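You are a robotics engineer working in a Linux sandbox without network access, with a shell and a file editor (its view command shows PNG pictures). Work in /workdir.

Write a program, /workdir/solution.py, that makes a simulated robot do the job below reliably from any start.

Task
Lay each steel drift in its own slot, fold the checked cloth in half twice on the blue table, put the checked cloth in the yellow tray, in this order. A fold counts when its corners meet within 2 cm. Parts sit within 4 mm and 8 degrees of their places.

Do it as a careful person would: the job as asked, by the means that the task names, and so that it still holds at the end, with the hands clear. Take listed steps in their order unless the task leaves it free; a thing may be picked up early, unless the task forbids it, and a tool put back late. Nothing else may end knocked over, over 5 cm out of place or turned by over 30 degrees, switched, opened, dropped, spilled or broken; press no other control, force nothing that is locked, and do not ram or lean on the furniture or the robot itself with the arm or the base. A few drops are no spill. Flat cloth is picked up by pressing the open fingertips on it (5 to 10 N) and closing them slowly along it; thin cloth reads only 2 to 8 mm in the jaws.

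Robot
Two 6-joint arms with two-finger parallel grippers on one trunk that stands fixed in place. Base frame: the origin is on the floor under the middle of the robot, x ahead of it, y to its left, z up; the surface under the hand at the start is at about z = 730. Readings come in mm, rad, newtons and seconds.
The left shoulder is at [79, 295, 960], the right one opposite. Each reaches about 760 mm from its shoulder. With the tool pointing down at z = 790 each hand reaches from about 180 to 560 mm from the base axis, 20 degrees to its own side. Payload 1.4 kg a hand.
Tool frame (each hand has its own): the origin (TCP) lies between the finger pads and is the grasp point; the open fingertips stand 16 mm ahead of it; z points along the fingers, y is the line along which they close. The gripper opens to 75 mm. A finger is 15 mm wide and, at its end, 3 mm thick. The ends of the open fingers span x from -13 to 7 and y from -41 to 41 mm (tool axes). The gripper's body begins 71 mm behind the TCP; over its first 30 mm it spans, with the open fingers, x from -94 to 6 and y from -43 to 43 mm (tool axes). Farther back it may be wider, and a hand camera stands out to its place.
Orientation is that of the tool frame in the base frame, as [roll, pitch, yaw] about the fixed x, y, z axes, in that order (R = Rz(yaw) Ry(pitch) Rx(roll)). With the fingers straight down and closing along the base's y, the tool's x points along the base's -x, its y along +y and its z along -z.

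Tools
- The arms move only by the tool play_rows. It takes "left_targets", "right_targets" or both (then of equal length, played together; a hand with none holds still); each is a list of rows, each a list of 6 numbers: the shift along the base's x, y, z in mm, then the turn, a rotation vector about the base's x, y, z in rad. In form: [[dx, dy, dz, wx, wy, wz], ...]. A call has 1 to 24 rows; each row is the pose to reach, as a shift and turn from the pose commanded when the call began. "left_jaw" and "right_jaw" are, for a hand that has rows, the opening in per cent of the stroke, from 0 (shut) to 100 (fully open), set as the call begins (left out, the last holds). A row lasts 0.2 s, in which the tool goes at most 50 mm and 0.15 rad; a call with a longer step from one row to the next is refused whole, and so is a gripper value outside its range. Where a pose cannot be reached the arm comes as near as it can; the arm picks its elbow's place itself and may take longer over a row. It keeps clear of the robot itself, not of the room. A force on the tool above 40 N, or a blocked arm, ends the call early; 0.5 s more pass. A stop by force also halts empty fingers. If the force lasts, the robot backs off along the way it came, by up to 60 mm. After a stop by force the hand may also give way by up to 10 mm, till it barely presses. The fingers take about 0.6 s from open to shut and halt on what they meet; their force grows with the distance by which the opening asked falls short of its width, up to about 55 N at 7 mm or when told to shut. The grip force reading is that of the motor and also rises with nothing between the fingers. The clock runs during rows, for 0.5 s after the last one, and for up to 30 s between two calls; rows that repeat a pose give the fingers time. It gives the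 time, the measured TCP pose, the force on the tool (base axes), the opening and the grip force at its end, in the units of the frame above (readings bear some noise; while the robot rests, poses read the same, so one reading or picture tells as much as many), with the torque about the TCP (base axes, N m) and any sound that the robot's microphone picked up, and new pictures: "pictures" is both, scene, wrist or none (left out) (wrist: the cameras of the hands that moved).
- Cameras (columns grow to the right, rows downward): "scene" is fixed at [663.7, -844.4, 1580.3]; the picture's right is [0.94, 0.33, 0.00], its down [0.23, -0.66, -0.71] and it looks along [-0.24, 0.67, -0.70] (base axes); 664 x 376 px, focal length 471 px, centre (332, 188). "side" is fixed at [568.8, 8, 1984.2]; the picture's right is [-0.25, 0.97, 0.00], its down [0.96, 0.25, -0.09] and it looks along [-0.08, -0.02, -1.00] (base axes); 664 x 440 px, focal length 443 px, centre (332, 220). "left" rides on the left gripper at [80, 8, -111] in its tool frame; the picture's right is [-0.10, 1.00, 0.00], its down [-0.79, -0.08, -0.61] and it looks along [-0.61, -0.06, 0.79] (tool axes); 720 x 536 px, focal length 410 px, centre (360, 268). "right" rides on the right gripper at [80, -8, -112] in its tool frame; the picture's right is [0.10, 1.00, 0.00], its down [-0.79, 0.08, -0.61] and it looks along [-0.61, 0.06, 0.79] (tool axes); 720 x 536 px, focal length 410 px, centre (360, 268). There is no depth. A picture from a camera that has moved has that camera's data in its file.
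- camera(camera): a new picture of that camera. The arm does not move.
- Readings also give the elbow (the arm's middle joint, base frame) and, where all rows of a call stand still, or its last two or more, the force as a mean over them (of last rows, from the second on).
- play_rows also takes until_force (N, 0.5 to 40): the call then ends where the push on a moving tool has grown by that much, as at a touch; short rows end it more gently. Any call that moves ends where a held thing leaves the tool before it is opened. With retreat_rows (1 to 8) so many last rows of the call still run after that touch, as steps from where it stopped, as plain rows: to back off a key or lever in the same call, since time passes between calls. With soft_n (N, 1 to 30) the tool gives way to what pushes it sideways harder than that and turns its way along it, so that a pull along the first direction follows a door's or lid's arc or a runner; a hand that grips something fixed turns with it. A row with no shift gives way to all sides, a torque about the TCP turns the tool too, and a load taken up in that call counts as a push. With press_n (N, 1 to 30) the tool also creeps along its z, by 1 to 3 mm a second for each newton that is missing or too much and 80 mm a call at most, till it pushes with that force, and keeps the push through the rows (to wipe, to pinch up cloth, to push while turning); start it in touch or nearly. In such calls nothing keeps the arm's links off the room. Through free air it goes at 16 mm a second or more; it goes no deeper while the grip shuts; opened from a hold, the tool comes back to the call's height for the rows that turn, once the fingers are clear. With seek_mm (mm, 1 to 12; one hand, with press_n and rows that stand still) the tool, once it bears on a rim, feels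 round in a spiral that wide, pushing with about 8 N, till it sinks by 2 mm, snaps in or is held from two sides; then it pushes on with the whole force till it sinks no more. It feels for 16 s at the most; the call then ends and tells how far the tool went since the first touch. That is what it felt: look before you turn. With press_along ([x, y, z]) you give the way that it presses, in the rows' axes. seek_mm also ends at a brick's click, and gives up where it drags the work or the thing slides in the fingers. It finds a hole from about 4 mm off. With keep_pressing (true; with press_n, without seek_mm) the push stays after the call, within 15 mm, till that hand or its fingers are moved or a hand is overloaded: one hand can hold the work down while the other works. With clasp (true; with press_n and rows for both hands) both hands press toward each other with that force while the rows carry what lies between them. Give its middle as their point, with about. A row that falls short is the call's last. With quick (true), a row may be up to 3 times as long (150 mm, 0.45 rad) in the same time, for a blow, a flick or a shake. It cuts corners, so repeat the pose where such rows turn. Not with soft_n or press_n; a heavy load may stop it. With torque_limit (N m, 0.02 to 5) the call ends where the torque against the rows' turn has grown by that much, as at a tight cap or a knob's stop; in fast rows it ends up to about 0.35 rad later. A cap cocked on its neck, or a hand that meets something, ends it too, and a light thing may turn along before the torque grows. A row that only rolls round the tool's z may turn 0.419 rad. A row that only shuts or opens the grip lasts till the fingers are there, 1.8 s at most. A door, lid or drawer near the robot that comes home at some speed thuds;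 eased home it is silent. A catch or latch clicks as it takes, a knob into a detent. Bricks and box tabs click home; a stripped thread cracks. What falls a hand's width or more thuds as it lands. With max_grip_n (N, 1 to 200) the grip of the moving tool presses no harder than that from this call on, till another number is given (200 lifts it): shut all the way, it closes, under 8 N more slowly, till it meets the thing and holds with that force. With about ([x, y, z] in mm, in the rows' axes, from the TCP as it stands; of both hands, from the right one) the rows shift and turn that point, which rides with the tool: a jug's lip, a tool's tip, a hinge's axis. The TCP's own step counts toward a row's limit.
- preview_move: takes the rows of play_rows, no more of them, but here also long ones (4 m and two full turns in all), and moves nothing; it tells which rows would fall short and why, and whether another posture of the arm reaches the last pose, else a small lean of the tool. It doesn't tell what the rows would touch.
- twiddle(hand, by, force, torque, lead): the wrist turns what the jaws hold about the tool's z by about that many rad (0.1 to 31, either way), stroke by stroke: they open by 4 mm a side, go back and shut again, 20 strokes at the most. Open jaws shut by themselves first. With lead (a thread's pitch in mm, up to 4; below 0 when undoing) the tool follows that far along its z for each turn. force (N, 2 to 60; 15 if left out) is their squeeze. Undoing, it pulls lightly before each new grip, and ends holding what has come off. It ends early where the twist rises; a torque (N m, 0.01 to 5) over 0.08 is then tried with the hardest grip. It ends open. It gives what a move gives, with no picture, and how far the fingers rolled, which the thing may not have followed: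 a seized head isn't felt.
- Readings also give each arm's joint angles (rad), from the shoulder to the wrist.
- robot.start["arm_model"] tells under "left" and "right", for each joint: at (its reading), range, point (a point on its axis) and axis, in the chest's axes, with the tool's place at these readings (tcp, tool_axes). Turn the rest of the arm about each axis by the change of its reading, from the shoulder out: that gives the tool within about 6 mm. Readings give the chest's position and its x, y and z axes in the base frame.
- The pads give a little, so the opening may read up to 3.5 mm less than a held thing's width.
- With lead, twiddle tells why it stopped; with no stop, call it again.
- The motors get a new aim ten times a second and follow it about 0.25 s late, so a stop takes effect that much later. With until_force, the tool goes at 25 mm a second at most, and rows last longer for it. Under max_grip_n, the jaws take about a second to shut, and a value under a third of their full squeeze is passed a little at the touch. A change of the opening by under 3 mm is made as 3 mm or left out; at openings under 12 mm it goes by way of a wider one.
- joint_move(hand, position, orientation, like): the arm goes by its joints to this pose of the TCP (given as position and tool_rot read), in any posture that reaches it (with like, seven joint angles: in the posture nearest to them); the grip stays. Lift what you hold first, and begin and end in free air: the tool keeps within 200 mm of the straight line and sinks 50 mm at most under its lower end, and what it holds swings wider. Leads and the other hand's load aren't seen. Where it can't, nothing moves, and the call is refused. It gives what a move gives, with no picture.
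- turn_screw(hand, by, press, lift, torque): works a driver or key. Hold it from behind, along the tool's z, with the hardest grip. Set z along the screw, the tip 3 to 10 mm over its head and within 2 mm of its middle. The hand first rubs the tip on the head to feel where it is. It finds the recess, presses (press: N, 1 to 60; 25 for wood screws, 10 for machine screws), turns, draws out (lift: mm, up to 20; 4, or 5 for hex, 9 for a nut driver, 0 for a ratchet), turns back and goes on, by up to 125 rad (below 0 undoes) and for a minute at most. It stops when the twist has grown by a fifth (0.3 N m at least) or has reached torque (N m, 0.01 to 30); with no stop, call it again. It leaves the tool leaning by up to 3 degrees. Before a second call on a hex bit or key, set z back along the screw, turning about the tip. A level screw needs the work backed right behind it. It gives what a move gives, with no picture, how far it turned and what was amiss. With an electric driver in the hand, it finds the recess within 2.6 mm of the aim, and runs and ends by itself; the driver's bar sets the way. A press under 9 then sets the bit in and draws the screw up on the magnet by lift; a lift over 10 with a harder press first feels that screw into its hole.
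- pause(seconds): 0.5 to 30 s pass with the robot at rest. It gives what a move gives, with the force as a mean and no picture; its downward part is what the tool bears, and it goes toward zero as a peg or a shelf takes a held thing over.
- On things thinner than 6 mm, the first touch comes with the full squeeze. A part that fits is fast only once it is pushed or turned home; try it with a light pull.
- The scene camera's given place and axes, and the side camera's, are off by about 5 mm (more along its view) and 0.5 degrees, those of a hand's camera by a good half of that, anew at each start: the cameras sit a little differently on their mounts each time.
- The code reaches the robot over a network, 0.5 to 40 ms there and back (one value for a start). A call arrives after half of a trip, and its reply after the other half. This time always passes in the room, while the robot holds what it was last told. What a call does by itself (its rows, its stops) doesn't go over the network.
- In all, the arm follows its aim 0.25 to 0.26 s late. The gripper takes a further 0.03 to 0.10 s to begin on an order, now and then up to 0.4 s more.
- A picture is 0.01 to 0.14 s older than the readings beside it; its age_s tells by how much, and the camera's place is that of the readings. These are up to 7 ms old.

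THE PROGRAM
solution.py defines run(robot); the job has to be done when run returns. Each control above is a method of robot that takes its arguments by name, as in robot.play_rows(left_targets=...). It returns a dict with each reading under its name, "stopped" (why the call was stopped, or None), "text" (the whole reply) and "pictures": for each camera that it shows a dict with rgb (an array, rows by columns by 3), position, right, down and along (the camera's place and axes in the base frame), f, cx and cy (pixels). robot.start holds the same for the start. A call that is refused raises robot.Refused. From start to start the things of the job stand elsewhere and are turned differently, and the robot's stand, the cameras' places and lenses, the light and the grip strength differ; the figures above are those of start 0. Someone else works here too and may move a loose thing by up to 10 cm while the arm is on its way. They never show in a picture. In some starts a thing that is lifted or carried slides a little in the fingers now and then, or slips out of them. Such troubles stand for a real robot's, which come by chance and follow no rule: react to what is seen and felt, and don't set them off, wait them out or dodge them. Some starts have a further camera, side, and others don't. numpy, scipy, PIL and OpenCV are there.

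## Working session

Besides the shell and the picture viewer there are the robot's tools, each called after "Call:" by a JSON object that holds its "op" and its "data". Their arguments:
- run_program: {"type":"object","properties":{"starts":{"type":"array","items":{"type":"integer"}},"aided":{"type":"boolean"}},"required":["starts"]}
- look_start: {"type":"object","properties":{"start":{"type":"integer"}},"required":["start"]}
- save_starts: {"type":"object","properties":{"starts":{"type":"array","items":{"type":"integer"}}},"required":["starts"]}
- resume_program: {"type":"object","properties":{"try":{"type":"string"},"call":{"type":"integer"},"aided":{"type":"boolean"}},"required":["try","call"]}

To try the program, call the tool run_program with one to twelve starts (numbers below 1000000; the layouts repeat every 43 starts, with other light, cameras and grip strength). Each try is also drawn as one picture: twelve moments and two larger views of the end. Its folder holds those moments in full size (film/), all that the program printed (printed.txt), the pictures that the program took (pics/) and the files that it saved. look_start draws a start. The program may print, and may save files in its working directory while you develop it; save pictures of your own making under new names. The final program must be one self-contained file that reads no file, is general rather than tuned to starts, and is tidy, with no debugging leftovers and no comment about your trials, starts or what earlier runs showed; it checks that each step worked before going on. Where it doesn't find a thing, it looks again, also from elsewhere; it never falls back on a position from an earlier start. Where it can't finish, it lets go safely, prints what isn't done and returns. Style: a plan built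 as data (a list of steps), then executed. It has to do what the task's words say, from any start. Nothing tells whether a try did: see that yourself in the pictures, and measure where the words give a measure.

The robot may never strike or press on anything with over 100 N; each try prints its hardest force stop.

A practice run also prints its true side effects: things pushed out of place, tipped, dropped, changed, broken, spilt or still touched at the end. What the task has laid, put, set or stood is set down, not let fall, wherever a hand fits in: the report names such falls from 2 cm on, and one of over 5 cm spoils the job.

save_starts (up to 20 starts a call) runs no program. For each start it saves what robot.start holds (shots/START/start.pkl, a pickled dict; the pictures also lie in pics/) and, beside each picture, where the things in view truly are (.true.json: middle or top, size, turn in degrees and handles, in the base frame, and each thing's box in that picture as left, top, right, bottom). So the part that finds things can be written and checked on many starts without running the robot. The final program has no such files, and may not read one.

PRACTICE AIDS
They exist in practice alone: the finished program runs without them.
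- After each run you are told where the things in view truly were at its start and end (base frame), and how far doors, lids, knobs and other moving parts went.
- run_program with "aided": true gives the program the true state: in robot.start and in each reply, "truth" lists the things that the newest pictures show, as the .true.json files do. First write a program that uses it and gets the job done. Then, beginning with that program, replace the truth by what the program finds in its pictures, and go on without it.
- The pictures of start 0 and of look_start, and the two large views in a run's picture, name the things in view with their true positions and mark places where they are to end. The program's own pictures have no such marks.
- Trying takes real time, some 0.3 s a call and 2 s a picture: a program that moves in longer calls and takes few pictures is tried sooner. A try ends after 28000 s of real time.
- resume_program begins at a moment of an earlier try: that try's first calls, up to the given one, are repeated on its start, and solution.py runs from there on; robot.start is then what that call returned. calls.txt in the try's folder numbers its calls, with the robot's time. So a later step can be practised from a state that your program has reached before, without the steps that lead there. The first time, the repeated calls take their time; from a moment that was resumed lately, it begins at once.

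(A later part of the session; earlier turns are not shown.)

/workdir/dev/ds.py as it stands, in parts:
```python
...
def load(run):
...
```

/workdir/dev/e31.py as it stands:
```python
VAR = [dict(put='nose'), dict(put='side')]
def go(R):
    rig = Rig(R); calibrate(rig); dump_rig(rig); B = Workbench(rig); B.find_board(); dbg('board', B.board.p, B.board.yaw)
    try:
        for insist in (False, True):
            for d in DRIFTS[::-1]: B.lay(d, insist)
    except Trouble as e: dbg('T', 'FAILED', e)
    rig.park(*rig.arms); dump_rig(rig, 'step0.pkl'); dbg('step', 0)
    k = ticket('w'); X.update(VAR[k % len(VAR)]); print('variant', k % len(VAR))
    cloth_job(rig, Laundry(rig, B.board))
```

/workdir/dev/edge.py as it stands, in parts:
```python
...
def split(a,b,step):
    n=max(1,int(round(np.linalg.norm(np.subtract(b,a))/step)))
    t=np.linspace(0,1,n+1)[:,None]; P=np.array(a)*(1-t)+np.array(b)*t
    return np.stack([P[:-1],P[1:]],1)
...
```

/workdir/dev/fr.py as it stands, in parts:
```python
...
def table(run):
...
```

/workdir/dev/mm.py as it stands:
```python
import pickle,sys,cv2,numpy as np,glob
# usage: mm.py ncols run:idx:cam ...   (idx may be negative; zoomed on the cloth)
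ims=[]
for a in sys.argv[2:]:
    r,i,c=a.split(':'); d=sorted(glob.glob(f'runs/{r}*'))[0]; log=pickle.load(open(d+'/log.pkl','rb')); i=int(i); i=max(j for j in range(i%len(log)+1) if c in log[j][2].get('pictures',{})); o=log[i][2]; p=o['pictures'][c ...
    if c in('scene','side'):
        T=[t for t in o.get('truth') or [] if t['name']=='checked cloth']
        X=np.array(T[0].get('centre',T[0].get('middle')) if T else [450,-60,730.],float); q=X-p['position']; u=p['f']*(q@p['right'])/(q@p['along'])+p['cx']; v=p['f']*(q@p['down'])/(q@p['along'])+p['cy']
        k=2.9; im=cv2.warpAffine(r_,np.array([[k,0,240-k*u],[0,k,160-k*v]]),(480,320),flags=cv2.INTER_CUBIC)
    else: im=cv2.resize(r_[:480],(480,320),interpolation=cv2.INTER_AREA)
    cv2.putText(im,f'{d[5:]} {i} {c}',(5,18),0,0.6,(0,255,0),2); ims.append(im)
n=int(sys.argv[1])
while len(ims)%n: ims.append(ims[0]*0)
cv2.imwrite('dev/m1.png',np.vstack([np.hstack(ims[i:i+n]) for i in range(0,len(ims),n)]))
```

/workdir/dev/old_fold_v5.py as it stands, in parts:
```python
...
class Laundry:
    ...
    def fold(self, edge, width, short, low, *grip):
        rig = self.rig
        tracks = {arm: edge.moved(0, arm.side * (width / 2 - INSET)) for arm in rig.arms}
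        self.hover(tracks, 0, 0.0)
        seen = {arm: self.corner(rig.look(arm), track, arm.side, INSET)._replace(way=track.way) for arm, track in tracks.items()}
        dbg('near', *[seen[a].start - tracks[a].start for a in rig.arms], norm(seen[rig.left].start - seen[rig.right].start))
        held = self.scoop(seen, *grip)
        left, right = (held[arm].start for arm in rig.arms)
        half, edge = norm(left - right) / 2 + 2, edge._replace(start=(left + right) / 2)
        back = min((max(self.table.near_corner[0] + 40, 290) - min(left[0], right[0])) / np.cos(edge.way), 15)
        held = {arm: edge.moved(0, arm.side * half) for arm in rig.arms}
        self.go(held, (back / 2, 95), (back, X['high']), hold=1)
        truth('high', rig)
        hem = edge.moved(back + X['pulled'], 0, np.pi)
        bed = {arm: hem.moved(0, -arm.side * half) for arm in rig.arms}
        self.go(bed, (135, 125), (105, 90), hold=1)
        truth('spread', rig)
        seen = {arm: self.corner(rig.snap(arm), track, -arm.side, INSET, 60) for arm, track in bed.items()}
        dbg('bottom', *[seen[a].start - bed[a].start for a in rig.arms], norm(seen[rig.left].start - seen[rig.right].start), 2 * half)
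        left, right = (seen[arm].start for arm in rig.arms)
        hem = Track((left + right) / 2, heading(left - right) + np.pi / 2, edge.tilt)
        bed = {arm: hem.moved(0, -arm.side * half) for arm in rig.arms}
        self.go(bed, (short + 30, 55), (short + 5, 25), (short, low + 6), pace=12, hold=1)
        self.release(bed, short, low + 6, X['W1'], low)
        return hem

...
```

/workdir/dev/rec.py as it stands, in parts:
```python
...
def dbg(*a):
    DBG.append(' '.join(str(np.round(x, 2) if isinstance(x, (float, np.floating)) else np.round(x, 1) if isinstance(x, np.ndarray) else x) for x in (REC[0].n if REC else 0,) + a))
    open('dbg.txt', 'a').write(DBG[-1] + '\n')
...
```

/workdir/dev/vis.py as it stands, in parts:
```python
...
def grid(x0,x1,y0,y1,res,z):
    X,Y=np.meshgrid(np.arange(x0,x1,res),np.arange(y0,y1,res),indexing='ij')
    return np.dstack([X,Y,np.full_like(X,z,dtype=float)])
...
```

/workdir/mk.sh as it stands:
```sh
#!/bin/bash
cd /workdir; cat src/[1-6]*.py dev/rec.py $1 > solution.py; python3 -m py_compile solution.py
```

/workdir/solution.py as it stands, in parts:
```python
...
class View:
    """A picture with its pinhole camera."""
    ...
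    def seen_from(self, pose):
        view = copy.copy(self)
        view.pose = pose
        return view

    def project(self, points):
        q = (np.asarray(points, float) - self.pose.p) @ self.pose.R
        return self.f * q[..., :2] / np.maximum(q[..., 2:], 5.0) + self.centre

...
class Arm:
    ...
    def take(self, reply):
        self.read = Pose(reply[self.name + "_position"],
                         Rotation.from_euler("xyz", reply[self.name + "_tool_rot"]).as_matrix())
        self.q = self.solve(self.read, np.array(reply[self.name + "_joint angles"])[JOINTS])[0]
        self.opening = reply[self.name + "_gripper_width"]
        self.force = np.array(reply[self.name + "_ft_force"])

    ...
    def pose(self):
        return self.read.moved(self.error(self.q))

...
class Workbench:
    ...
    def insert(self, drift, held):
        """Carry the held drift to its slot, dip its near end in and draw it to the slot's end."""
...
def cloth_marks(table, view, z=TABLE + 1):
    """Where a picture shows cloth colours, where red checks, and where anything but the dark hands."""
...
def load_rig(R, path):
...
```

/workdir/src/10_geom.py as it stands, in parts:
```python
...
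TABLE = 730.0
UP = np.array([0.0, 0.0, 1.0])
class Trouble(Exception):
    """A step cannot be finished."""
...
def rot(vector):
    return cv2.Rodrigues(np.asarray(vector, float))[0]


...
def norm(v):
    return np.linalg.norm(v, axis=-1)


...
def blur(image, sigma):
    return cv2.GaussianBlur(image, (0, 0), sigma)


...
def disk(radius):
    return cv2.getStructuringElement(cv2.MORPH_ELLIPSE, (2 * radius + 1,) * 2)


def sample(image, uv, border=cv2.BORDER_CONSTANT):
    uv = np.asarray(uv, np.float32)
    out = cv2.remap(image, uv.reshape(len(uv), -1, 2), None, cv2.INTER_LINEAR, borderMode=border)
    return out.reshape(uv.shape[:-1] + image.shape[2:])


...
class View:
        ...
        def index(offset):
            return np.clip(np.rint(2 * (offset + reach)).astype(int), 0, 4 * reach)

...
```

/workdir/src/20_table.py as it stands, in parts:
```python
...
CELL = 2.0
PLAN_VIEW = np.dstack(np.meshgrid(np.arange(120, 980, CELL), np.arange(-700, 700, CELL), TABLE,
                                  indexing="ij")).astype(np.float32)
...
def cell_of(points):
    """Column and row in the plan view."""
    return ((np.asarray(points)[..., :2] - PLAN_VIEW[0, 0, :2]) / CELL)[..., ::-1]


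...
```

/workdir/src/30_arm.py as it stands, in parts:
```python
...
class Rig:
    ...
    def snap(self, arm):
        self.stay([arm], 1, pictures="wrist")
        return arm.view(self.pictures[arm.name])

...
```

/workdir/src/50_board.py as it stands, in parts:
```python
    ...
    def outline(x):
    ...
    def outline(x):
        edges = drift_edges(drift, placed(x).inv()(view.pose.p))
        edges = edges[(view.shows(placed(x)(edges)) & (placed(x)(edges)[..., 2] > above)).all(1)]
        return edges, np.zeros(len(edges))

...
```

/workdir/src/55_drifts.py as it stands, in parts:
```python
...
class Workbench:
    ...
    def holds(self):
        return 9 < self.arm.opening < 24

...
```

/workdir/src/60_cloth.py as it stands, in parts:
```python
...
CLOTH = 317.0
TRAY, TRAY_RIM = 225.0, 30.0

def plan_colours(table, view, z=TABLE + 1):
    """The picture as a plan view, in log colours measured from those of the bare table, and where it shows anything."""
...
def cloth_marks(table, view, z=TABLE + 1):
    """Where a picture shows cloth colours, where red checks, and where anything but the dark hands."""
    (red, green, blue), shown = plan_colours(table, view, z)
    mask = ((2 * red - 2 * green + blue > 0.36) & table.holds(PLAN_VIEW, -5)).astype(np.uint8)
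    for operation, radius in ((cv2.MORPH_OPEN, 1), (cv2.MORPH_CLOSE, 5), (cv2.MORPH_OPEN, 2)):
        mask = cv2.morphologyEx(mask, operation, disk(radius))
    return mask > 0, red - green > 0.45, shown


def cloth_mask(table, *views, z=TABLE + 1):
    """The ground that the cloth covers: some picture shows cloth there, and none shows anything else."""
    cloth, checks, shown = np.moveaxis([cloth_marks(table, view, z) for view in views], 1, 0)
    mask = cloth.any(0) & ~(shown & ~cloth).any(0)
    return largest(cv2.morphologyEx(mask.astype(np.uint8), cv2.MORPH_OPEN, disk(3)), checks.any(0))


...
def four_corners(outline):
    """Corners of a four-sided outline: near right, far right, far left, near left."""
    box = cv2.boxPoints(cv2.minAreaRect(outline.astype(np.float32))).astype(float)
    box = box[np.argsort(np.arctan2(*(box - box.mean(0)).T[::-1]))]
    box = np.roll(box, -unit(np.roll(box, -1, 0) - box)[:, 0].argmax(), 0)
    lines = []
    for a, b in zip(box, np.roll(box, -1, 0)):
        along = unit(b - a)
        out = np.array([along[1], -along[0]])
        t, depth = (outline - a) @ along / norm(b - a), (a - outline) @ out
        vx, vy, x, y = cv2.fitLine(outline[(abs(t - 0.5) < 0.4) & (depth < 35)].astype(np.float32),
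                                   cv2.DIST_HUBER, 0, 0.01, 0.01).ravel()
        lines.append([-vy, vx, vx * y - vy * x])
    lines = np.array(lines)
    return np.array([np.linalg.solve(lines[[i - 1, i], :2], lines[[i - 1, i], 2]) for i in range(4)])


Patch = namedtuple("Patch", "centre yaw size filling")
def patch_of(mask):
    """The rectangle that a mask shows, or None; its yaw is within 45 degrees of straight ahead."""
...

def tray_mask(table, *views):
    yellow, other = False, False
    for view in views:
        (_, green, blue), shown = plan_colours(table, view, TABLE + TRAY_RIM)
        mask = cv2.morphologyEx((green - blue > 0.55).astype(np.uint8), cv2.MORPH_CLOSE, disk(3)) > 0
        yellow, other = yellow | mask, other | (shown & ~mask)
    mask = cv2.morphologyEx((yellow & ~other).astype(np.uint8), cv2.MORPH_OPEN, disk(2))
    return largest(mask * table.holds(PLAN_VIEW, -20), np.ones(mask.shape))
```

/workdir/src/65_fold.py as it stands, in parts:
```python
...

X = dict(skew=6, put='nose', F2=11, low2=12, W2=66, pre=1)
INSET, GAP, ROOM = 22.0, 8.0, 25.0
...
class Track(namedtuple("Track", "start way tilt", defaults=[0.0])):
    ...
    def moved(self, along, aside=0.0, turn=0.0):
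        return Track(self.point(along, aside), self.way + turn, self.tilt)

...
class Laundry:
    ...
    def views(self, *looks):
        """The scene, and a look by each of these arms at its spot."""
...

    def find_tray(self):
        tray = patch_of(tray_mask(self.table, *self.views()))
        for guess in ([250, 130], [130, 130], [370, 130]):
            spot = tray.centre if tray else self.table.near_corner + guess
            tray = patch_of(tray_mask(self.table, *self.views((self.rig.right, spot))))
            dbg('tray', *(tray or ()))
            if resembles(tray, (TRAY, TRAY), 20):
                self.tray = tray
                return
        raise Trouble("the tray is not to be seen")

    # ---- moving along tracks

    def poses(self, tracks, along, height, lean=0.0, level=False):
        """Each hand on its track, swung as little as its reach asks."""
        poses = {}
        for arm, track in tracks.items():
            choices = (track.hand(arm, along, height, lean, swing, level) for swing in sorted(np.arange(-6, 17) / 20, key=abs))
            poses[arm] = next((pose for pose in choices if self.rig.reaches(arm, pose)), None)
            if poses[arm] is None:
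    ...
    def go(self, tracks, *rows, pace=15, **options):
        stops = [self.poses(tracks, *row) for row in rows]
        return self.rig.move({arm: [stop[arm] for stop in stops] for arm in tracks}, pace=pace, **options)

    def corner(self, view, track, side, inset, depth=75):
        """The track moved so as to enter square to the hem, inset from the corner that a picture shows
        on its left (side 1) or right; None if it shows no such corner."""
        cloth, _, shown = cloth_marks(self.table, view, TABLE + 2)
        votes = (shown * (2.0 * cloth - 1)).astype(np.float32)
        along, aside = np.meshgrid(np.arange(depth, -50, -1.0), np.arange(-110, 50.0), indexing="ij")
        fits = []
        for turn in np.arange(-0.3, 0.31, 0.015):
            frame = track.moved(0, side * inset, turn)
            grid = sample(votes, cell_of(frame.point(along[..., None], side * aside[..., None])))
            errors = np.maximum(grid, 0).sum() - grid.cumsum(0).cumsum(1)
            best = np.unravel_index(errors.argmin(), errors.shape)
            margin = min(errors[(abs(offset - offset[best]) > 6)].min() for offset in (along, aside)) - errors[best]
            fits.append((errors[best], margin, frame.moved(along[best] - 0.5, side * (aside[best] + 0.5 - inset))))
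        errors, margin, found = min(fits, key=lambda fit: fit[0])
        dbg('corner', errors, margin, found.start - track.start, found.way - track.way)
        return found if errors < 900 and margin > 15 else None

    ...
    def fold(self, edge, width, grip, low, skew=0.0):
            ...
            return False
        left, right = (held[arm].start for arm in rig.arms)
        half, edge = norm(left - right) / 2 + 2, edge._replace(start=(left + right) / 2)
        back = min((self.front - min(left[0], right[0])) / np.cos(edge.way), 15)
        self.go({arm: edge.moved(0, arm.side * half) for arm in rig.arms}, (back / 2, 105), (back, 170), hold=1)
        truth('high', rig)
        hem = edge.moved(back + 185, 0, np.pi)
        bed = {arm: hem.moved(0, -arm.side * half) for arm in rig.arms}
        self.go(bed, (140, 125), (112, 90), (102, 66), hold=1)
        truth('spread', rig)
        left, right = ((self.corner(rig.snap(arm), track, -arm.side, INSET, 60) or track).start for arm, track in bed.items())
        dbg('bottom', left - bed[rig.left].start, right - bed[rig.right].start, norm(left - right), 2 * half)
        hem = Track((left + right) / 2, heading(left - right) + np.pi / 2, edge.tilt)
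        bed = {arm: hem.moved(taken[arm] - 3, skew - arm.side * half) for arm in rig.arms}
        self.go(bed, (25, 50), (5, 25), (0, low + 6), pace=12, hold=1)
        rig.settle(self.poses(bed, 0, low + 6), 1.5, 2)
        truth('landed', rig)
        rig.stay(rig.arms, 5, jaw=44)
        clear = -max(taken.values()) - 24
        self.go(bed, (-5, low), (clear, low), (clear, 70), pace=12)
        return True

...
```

View /workdir/dev/m1.png

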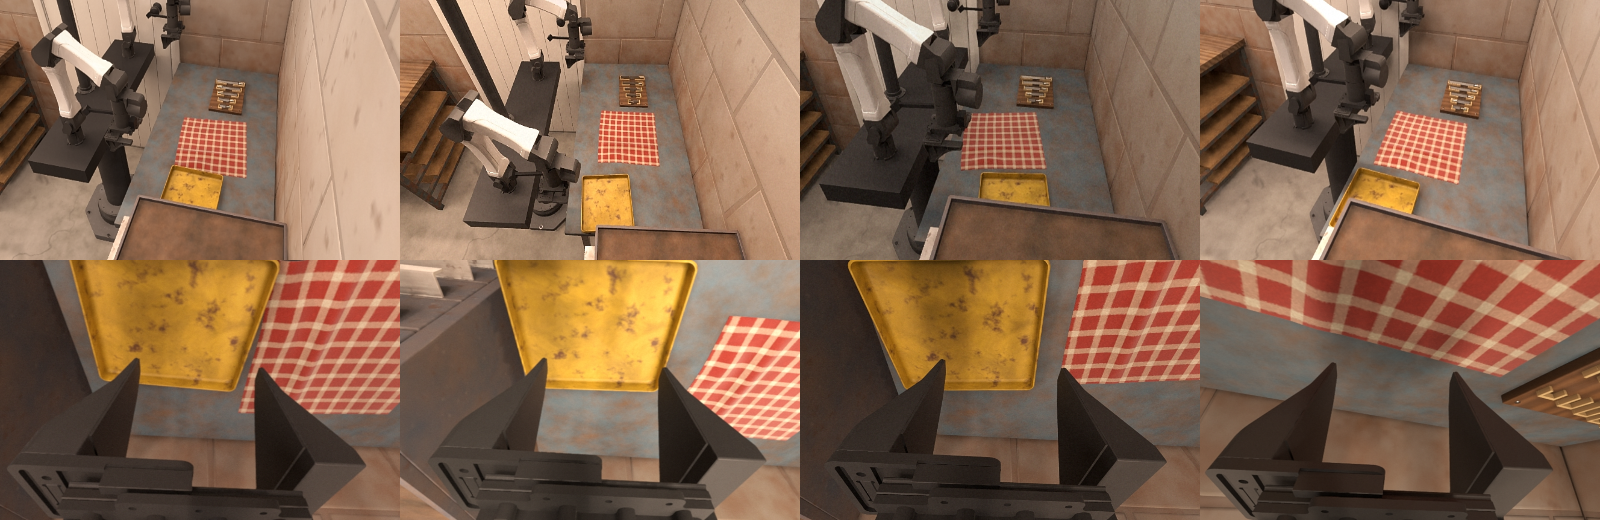

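```bash
cd /workdir; python3 - <<'E'
s=open('src/60_cloth.py').read()
i=s.index('def tray_mask')
s=s[:i]+'''def tray_in(table, scene, *views):
    """The square that fits the yellow in these pictures best, or None. The scene counts least: furniture may hide the tray."""
    votes = 0.0
    for view in (scene,) + views:
        (_, green, blue), shown = plan_colours(table, view, TABLE + TRAY_RIM)
        yellow = cv2.morphologyEx((green - blue > 0.55).astype(np.uint8), cv2.MORPH_CLOSE, disk(3)) > 0
        votes = votes + np.where(yellow, *([0.5, -0.1] if view is scene else [1, -1])) * shown * table.holds(PLAN_VIEW, -20)
    offsets, fits = np.dstack(np.meshgrid(*[np.arange(-450, 450, CELL)] * 2)), []
    for yaw in np.arange(-0.78, 0.78, 0.02):
        points = table.near_corner + [290, 200] + offsets @ rot(UP * yaw)[:2, :2].T
        score = cv2.blur(sample(np.float32(votes), cell_of(points)), (round(TRAY / CELL),) * 2)
        fits.append(Patch(points.reshape(-1, 2)[score.argmax()], yaw, np.array([TRAY, TRAY]), score.max()))
    tray = max(fits, key=lambda fit: fit.filling)
    return tray if tray.filling > 0.05 else None
'''
s=s.replace("TRAY, TRAY_RIM = 225.0, 30.0","TRAY, TRAY_RIM = 222.0, 30.0")
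s=s.replace('''        vx, vy, x, y = cv2.fitLine(outline[(abs(t - 0.5) < 0.4) & (depth < 35)].astype(np.float32),
                                   cv2.DIST_HUBER, 0, 0.01, 0.01).ravel()''','''        side = np.vstack([outline[(abs(t - 0.5) < 0.4) & (depth < 35)], a, b])
        vx, vy, x, y = cv2.fitLine(side.astype(np.float32), cv2.DIST_HUBER, 0, 0.01, 0.01).ravel()''')
open('src/60_cloth.py','w').write(s)
s=open('src/65_fold.py').read()
i=s.index('    def find_tray'); j=s.index('    # ---- moving')
s=s[:i]+'''    def find_tray(self):
        tray = tray_in(self.table, *self.views())
        for guess in ([250, 130], [130, 130], [370, 130]):
            spot = tray.centre if tray else self.table.near_corner + guess
            tray = tray_in(self.table, *self.views((self.rig.right, spot - [35, 0])))
            dbg('tray', *(tray or ()))
            if tray and norm(tray.centre - spot) < 25:
                self.tray = tray
                return
        raise Trouble("the tray is not to be seen")

'''+s[j:]
open('src/65_fold.py','w').write(s)
E
for s in 15 16; do sed -n '/step 0/,$p' runs/089_start$s/dbg.txt | grep -vE "step|tray|lifted|spread" | cut -c1-125; done; python3 dev/mm.py 5 089_start16:171:scene 089_start16:183:left 089_start16:183:right 089_start16:193:right 089_start16:196:scene 089_start15:180:scene 089_start15:206:scene 089_start15:220:scene 089_start15:250:scene 089_start15:279:scene
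```

```text
166 cloth [ 582.1 -137.7] 0.09 [319.  310.6] 1.01
166 slide to [ 537.5 -137.7] 0.0
174 t squared 372,18,0 386,-301,0 702,-288,0 690,29,0 jaws 0.0 0.0
176 cloth [ 544.6 -136.1] 0.03 [316.7 318. ] 1.01
179 cloth [ 544.5 -136. ] 0.03 [316.6 318.2] 1.01
182 corner 56.05 444.23 [0.2 0.5] -0.01
183 corner 47.43 435.18 [ 1.5 -0.5] 0.0
192 T scoop 42 38 jaws 2.2 2.4 behind 0.0 0.0
195 t high 355,8,164 367,-296,177 540,-295,0 524,22,0 jaws 2.2 2.4
198 corner 291.61 136.03 [-30.4  -2.8] 0.2
199 corner 62.08 292.25 [-12.   -2.2] 0.03
199 bottom [-30.4  -2.8] [-12.   -2.2] 277.03 276.42
203 t landed 469,-1,9 504,-301,21 550,-303,0 513,13,0 jaws 2.2 2.4
206 T fold1 L -3,-11,2 R -5,6,8 top 12
209 cloth [ 483.2 -148. ] -0.12 [158.9 319.9] 1.01
209 slide to [529. -28.] 1.3
220 T fold1 L 8,-6,2 R -7,-3,8 top 12
223 cloth [531.1 -25.5] -0.31 [320.  159.8] 1.02
226 corner 76.75 293.11 [-0.5 -4.5] 0.02
227 corner 40.61 427.24 [1.9 1. ] 0.0
236 T scoop 47 48 jaws 6.2 4.6 behind 0.0 0.0
239 t high 396,94,183 552,57,7 558,60,0 393,95,177 jaws 6.2 4.6
242 corner 72.65 1.79 [-17.4  13.3] 0.06
243 corner 23.75 273.84 [-5.8 24.8] 0.06
243 bottom [0. 0.] [-5.8 24.8] 102.56 123.5
247 t landed 545,63,53 566,55,4 570,58,0 543,65,46 jaws 6.2 4.6
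250 T fold2 0,-4,-4 -39,-2,-3 -36,2,-4 ALL 39 top 22
260 cloth [509.5   1.6] -0.31 [181.5 168.5] 0.99
262 corner 156.26 173.51 [ 0.3 -0.6] -0.01
271 T scoop 45 jaws 8.3 behind 0.0
275 t laid 543,-383,4 500,-379,5 499,-374,4 540,-381,6 jaws 44.1 8.0
279 T end 3,-3,-2 -40,1,-1 -41,6,-2 ALL 44 top 22
159 cloth [503.8 -29.7] 0.16 [316.1 307.3] 1.01
159 slide to [521.5 -29.7] 0.0
166 t squared 359,128,0 372,-191,0 686,-177,0 672,140,0 jaws 0.0 0.7
168 cloth [519.2 -30.3] 0.04 [313.8 311.6] 1.01
171 cloth [519.3 -30.1] 0.04 [313.8 311.2] 1.01
174 corner 49.91 438.03 [ 2.5 -2.5] -0.04
175 corner 50.02 421.75 [2.8 0.7] 0.03
182 T scoop 38 36 jaws 2.4 2.2 behind 0.0 0.0
185 t high 346,114,186 356,-178,170 528,-182,0 515,136,0 jaws 2.4 2.2
188 corner 277.48 243.48 [-17.    0.5] 0.08
189 corner 29.47 283.98 [-13.2   2.2] -0.01
189 bottom [-17.    0.5] [-13.2   2.2] 274.17 275.67
193 t landed 477,115,27 496,-177,14 554,-176,0 509,137,0 jaws 2.4 2.2
196 T fold1 L 11,-19,0 R -34,-3,19 top 20
199 cloth [478.3 -39.6] 0.22 [152.2 315.5] 1.0
199 slide to [513. -20.] 1.3
206 T fold1 L 22,2,0 R -17,-30,19 top 20
209 cloth [517.2 -13.3] -0.35 [318.2 148. ] 1.01
212 corner 367.95 176.28 [ -7.7 -11.2] 0.12
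213 corner 35.44 400.35 [ 4.7 -6.7] 0.11
222 T scoop 49 51 jaws 9.0 5.8 behind 0.0 0.0
225 t high 389,113,171 512,37,19 522,68,0 312,9,120 jaws 9.0 5.8
228 corner 273.18 143.01 [-39.3 -36. ] 0.11
229 corner 38.19 282.56 [-14.7   6.4] 0.11
229 bottom [-39.3 -36. ] [-14.7   6.4] 58.95 106.74
233 t landed 480,44,19 510,38,20 518,66,0 410,-50,13 jaws 9.1 5.8
236 T fold2 154,72,-9 108,99,1 108,113,-14 ALL 170 top 37
246 cloth [452.3 -15.4] -0.33 [176.5 164.8] 0.99
248 corner 28.91 0.0 [ 8.6 15.4] 0.11
255 T scoop 49 jaws 2.6 behind 0.1
260 t laid 711,-234,4 680,-230,4 704,-232,21 680,-279,4 jaws 44.2 2.5
264 T end 31,45,0 9,53,0 23,49,10 ALL 55 top 42
```

View /workdir/dev/m1.png

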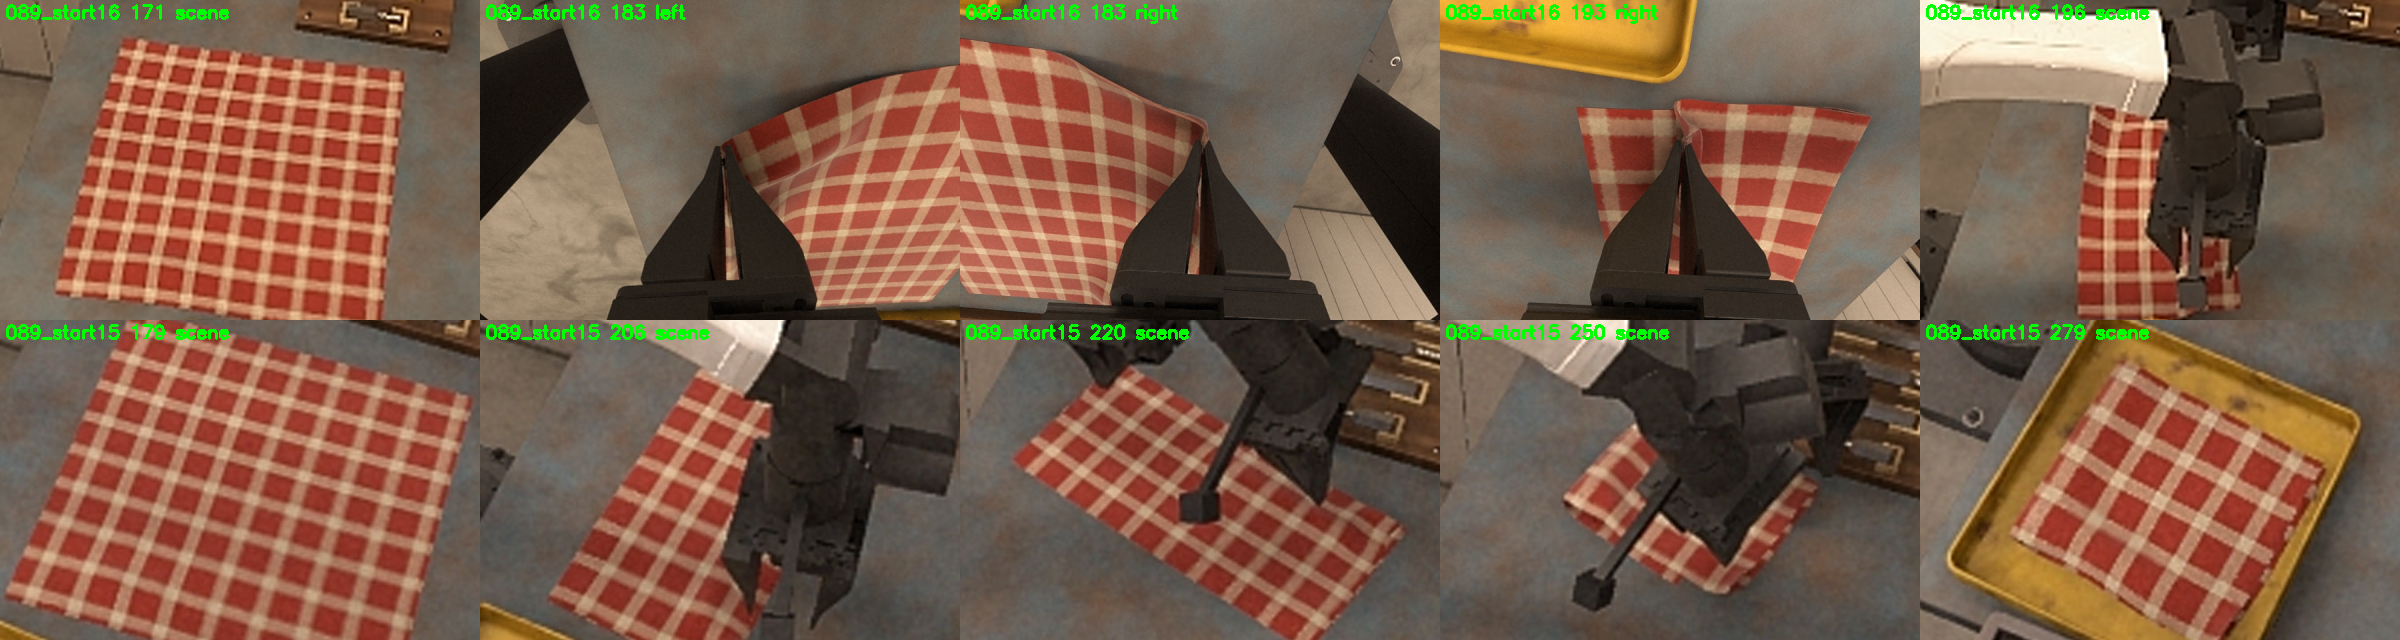

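```bash
cd /workdir; python3 dev/mm.py 4 089_start16:188:left 089_start15:198:left 089_start15:242:left 089_start15:247:left
```

```text
(no output)
```

View /workdir/dev/m1.png

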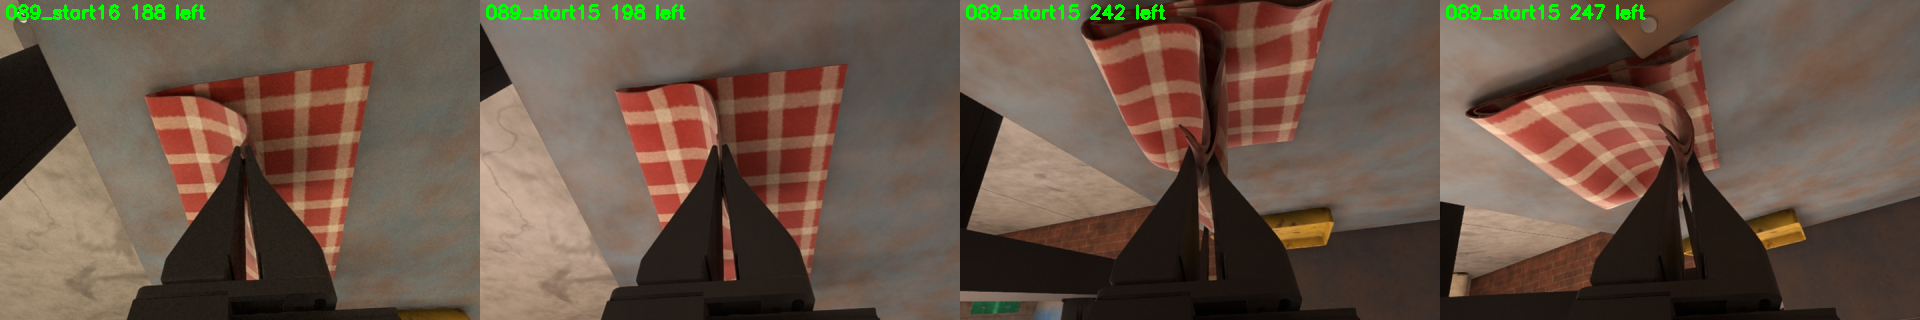

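```bash
cd /workdir; grep -hE "spread" runs/089_start1[56]/dbg.txt; cat > dev/t61.py <<'E'
import sys,pickle,cv2,numpy as np
sys.path.insert(0,'/workdir'); import solution as S
from solution import *
ims=[]
for a in sys.argv[1:]:
    run,st,i,h=a.split(':'); i=int(i)
    rig=load_rig(None,f'runs/{run}/step{st}.pkl'); log=pickle.load(open(f'runs/{run}/log.pkl','rb')); arm=getattr(rig,h); arm.take(log[i][2])
    v=arm.view(log[i][2]['pictures'][h]); c,_,sh=cloth_marks(rig.table,v,TABLE+2)
    im=sample(v.rgb,v.project(PLAN_VIEW))[:,:,::-1].copy(); im[~sh]//=3; cs=cv2.findContours(c.astype(np.uint8),cv2.RETR_LIST,cv2.CHAIN_APPROX_NONE)[0]; cv2.drawContours(im,cs,-1,(0,255,0),1)
    T=[t for j in range(i,i-4,-1) for t in log[j][2].get('truth') or [] if t['name']=='checked cloth'][0]
    for p in T['own_corners']: cv2.circle(im,tuple(np.round(cell_of(p)).astype(int).tolist()),2,(255,0,0),-1)
    cx,cy=np.round(cell_of(arm.pose.p)).astype(int); ims.append(cv2.resize(im[cy-50:cy+90,cx-90:cx+90][::-1,::-1],None,fx=2.5,fy=2.5))
cv2.imwrite('dev/m1.png',np.hstack(ims))
E
python3 dev/t61.py 089_start16:2:188:left 089_start15:2:198:left 089_start15:2:199:right 089_start15:4:242:left
```

```text
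197 t spread 437,10,63 448,-293,71 540,-295,0 524,22,0 jaws 2.2 2.4
241 t spread 474,68,80 552,56,9 558,60,0 471,70,74 jaws 6.2 4.6
187 t spread 426,118,82 438,-173,65 529,-182,0 515,136,0 jaws 2.4 2.2
227 t spread 465,82,67 512,38,20 522,68,0 401,-33,26 jaws 9.0 5.8
```

View /workdir/dev/m1.png

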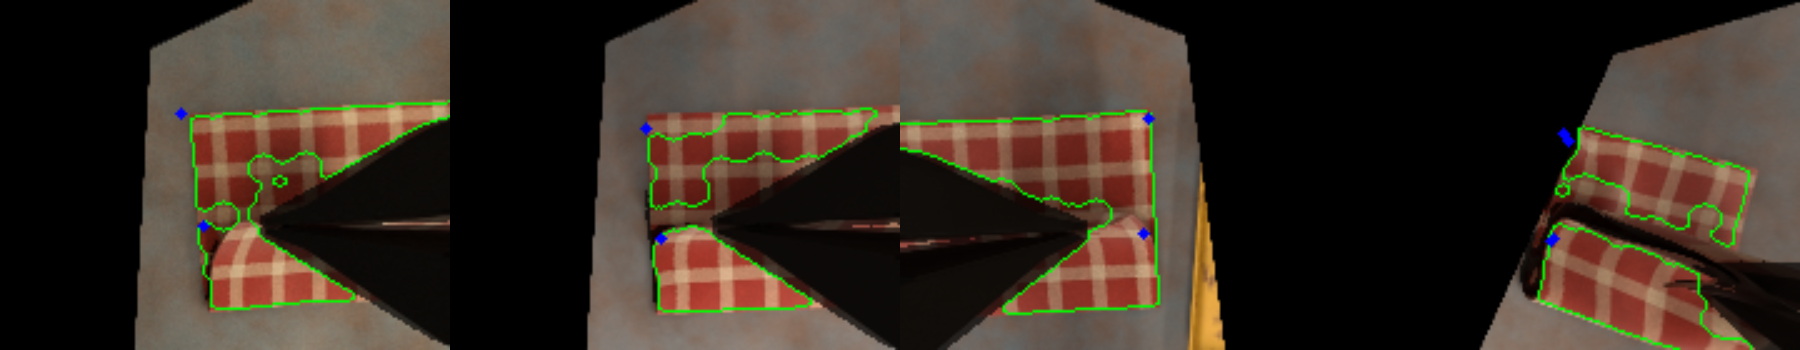

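```bash
cd /workdir; cat > dev/t62.py <<'E'
import sys,pickle,cv2,numpy as np
sys.path.insert(0,'/workdir'); import solution as S
from solution import *
ims=[]
for a in sys.argv[1:]:
    run,st,i,h=a.split(':'); i=int(i)
    rig=load_rig(None,f'runs/{run}/step{st}.pkl'); log=pickle.load(open(f'runs/{run}/log.pkl','rb'))
    if h=='scene': v=View(log[i][2]['pictures'][h]).seen_from(rig.table.eye); cx,cy=320,190
    else: arm=getattr(rig,h); arm.take(log[i][2]); v=arm.view(log[i][2]['pictures'][h]); cx,cy=np.round(cell_of(arm.pose.p)).astype(int)
    (r,g,b),sh=plan_colours(rig.table,v,TABLE+2)
    col=[cv2.applyColorMap(np.clip(128+q*128/k,0,255).astype(np.uint8),cv2.COLORMAP_JET)[cy-50:cy+90,cx-90:cx+90][::-1,::-1] for q,k in ((2*r-2*g+b,1),(r-b,1),(g,1))]
    ims.append(cv2.resize(np.vstack(col),None,fx=1.6,fy=1.6))
cv2.imwrite('dev/m1.png',np.hstack(ims))
E
python3 dev/t62.py 089_start16:2:188:left 089_start15:2:198:left 089_start15:2:199:right 089_start15:4:242:left 089_start15:2:182:left 089_start15:4:250:scene
```

```text
(no output)
```

View /workdir/dev/m1.png

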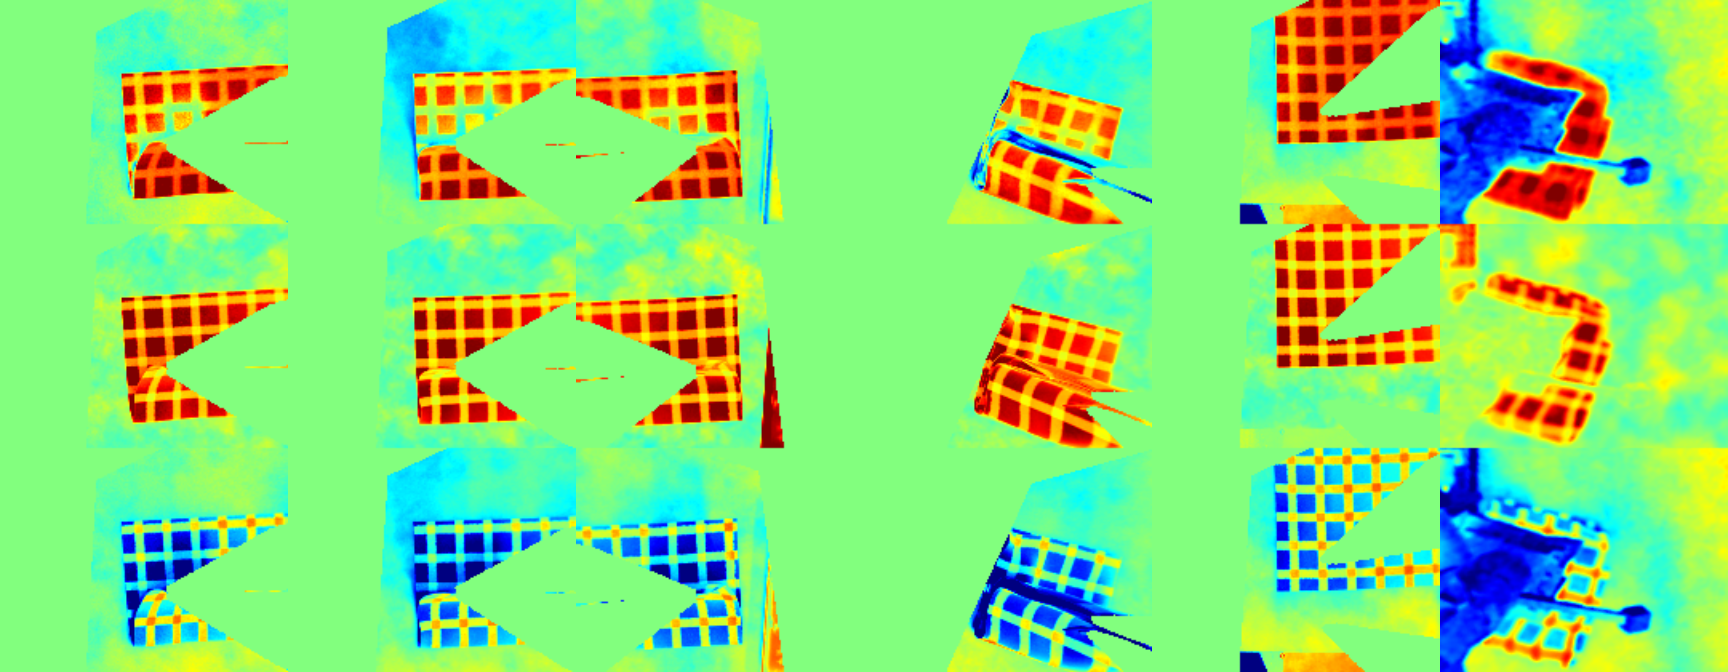

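```bash
cd /workdir; python3 - <<'E'
s=open('src/60_cloth.py').read()
s=s.replace('''    mask = ((2 * red - 2 * green + blue > 0.36) & table.holds(PLAN_VIEW, -5)).astype(np.uint8)
''','''    checks = red - green > 0.45
    mask = ((checks | (2 * red - 2 * green + blue > 0.36)) & table.holds(PLAN_VIEW, -5)).astype(np.uint8)
''').replace("return mask > 0, red - green > 0.45, shown","return mask > 0, checks, shown")
open('src/60_cloth.py','w').write(s)
s=open('src/65_fold.py').read()
s=s.replace('''            errors = np.maximum(grid, 0).sum() - grid.cumsum(0).cumsum(1)
''','''            errors = np.maximum(grid, 0).sum() - grid.cumsum(0).cumsum(1) + 0.7 * np.hypot(along, aside)
''')
s=s.replace("return found if errors < 900 and margin > 15 else None","return found if errors < 900 else None")
s=s.replace("self.go(bed, (140, 125), (112, 90), (102, 66), hold=1)","self.go(bed, (135, 125), (105, 90), hold=1)")
s=s.replace('''        left, right = ((self.corner(rig.snap(arm), track, -arm.side, INSET, 60) or track).start for arm, track in bed.items())
''','''        right = (self.corner(rig.snap(rig.right), bed[rig.right], 1, INSET, 60) or bed[rig.right])
        left = right.moved(0, 2 * INSET - width)
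        left, right = (self.corner(rig.snap(rig.left), left, -1, INSET, 60) or left).start, right.start
''')
s=s.replace("hem.moved(taken[arm] - 3, skew - arm.side * half)","hem.moved(taken[arm] - 3 - arm.side * skew * half * 2 / CLOTH, skew - arm.side * half)")
s=s.replace("self.go(bed, (25, 50), (5, 25), (0, low + 6), pace=12, hold=1)","self.go(bed, (30, 55), (5, 25), (0, low + 6), pace=12, hold=1)")
s=s.replace("skew=6, put='nose'","skew=5, put='side'")
open('src/65_fold.py','w').write(s)
E
sed -i "s/^VAR = .*/VAR = [dict(skew=5), dict(skew=5), dict(skew=0)]/; s/ticket('w')/ticket('x')/" dev/e31.py; ./mk.sh dev/e31.py;  python3 dev/t61.py 089_start16:2:188:left 089_start15:2:198:left 089_start15:4:242:left 089_start15:4:247:left
```

```text
(no output)
```

View /workdir/dev/m1.png

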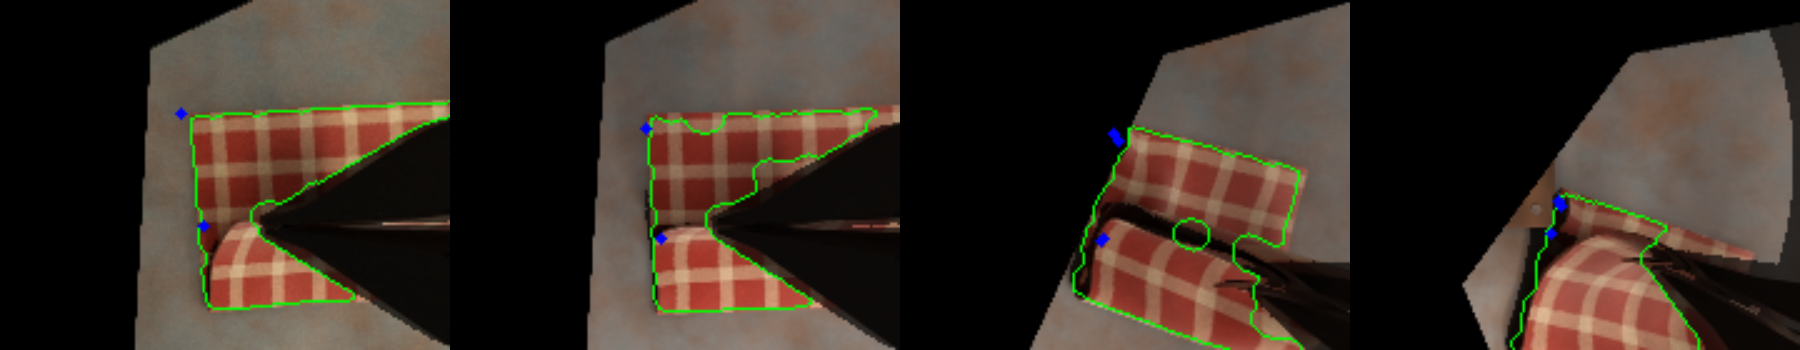

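```bash
cd /workdir; python3 - <<'E'
s=open('src/60_cloth.py').read()
i=s.index('    checks = red - green'); j=s.index('    return mask > 0, checks')
s=s[:i]+'''    checks = red - green > 0.38
    bright = cv2.morphologyEx((2 * red - 2 * green + blue > 0.36).astype(np.uint8), cv2.MORPH_OPEN, disk(1))
    mask = cv2.morphologyEx((bright | checks) & table.holds(PLAN_VIEW, -5), cv2.MORPH_CLOSE, disk(5))
    mask = cv2.morphologyEx(mask, cv2.MORPH_OPEN, disk(2))
'''+s[j:]
open('src/60_cloth.py','w').write(s)
E
./mk.sh dev/e31.py; python3 dev/t61.py 089_start15:2:198:left && cat > dev/t63.py <<'E'
import sys,pickle,glob,numpy as np
sys.path.insert(0,'/workdir')
from solution import *
for d in sorted(glob.glob('runs/089*')):
    rig=load_rig(None,d+'/step0.pkl'); log=pickle.load(open(d+'/log.pkl','rb'))
    n=int([l for l in open(d+'/dbg.txt') if ' step 0' in l][0].split()[0])
    sc=[View(o['pictures']['scene']).seen_from(rig.table.eye) for _,_,o in log[n:] if 'scene' in o.get('pictures',{})][0]
    hs=[o for _,_,o in log[n:] if 'right' in o.get('pictures',{})][:1]; vs=[]
    for o in hs: rig.right.take(o); vs.append(rig.right.view(o['pictures']['right']))
    t=tray_in(rig.table,sc); u=tray_in(rig.table,sc,*vs); c=patch_of(cloth_mask(rig.table,sc))
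    print(d,t.centre,u.centre,round(u.yaw*57.3),round(u.filling,2),c.size)
E
python3 dev/t63.py
```

```text
runs/089_start12 [ 556. -372.] [ 555.23 -374.5 ] -2 1.2 [321.13 305.06]
runs/089_start15 [ 448.17 -452.22] [ 444.06 -453.98] -3 1.4 [319.03 311.  ]
runs/089_start16 [ 610. -324.] [ 610. -320.] 0 1.39 [315.88 307.31]
runs/089_start23 [ 386.53 -453.53] [ 386.53 -453.53] -2 0.22 [316.94 309.44]
runs/089_start33 [ 474.82 -300.45] [ 472.83 -300.61] 5 1.31 [316.18 308.43]
runs/089_start37 [ 478.36 -341.76] [ 473.36 -345.76] 7 1.06 [309.47 311.77]
```

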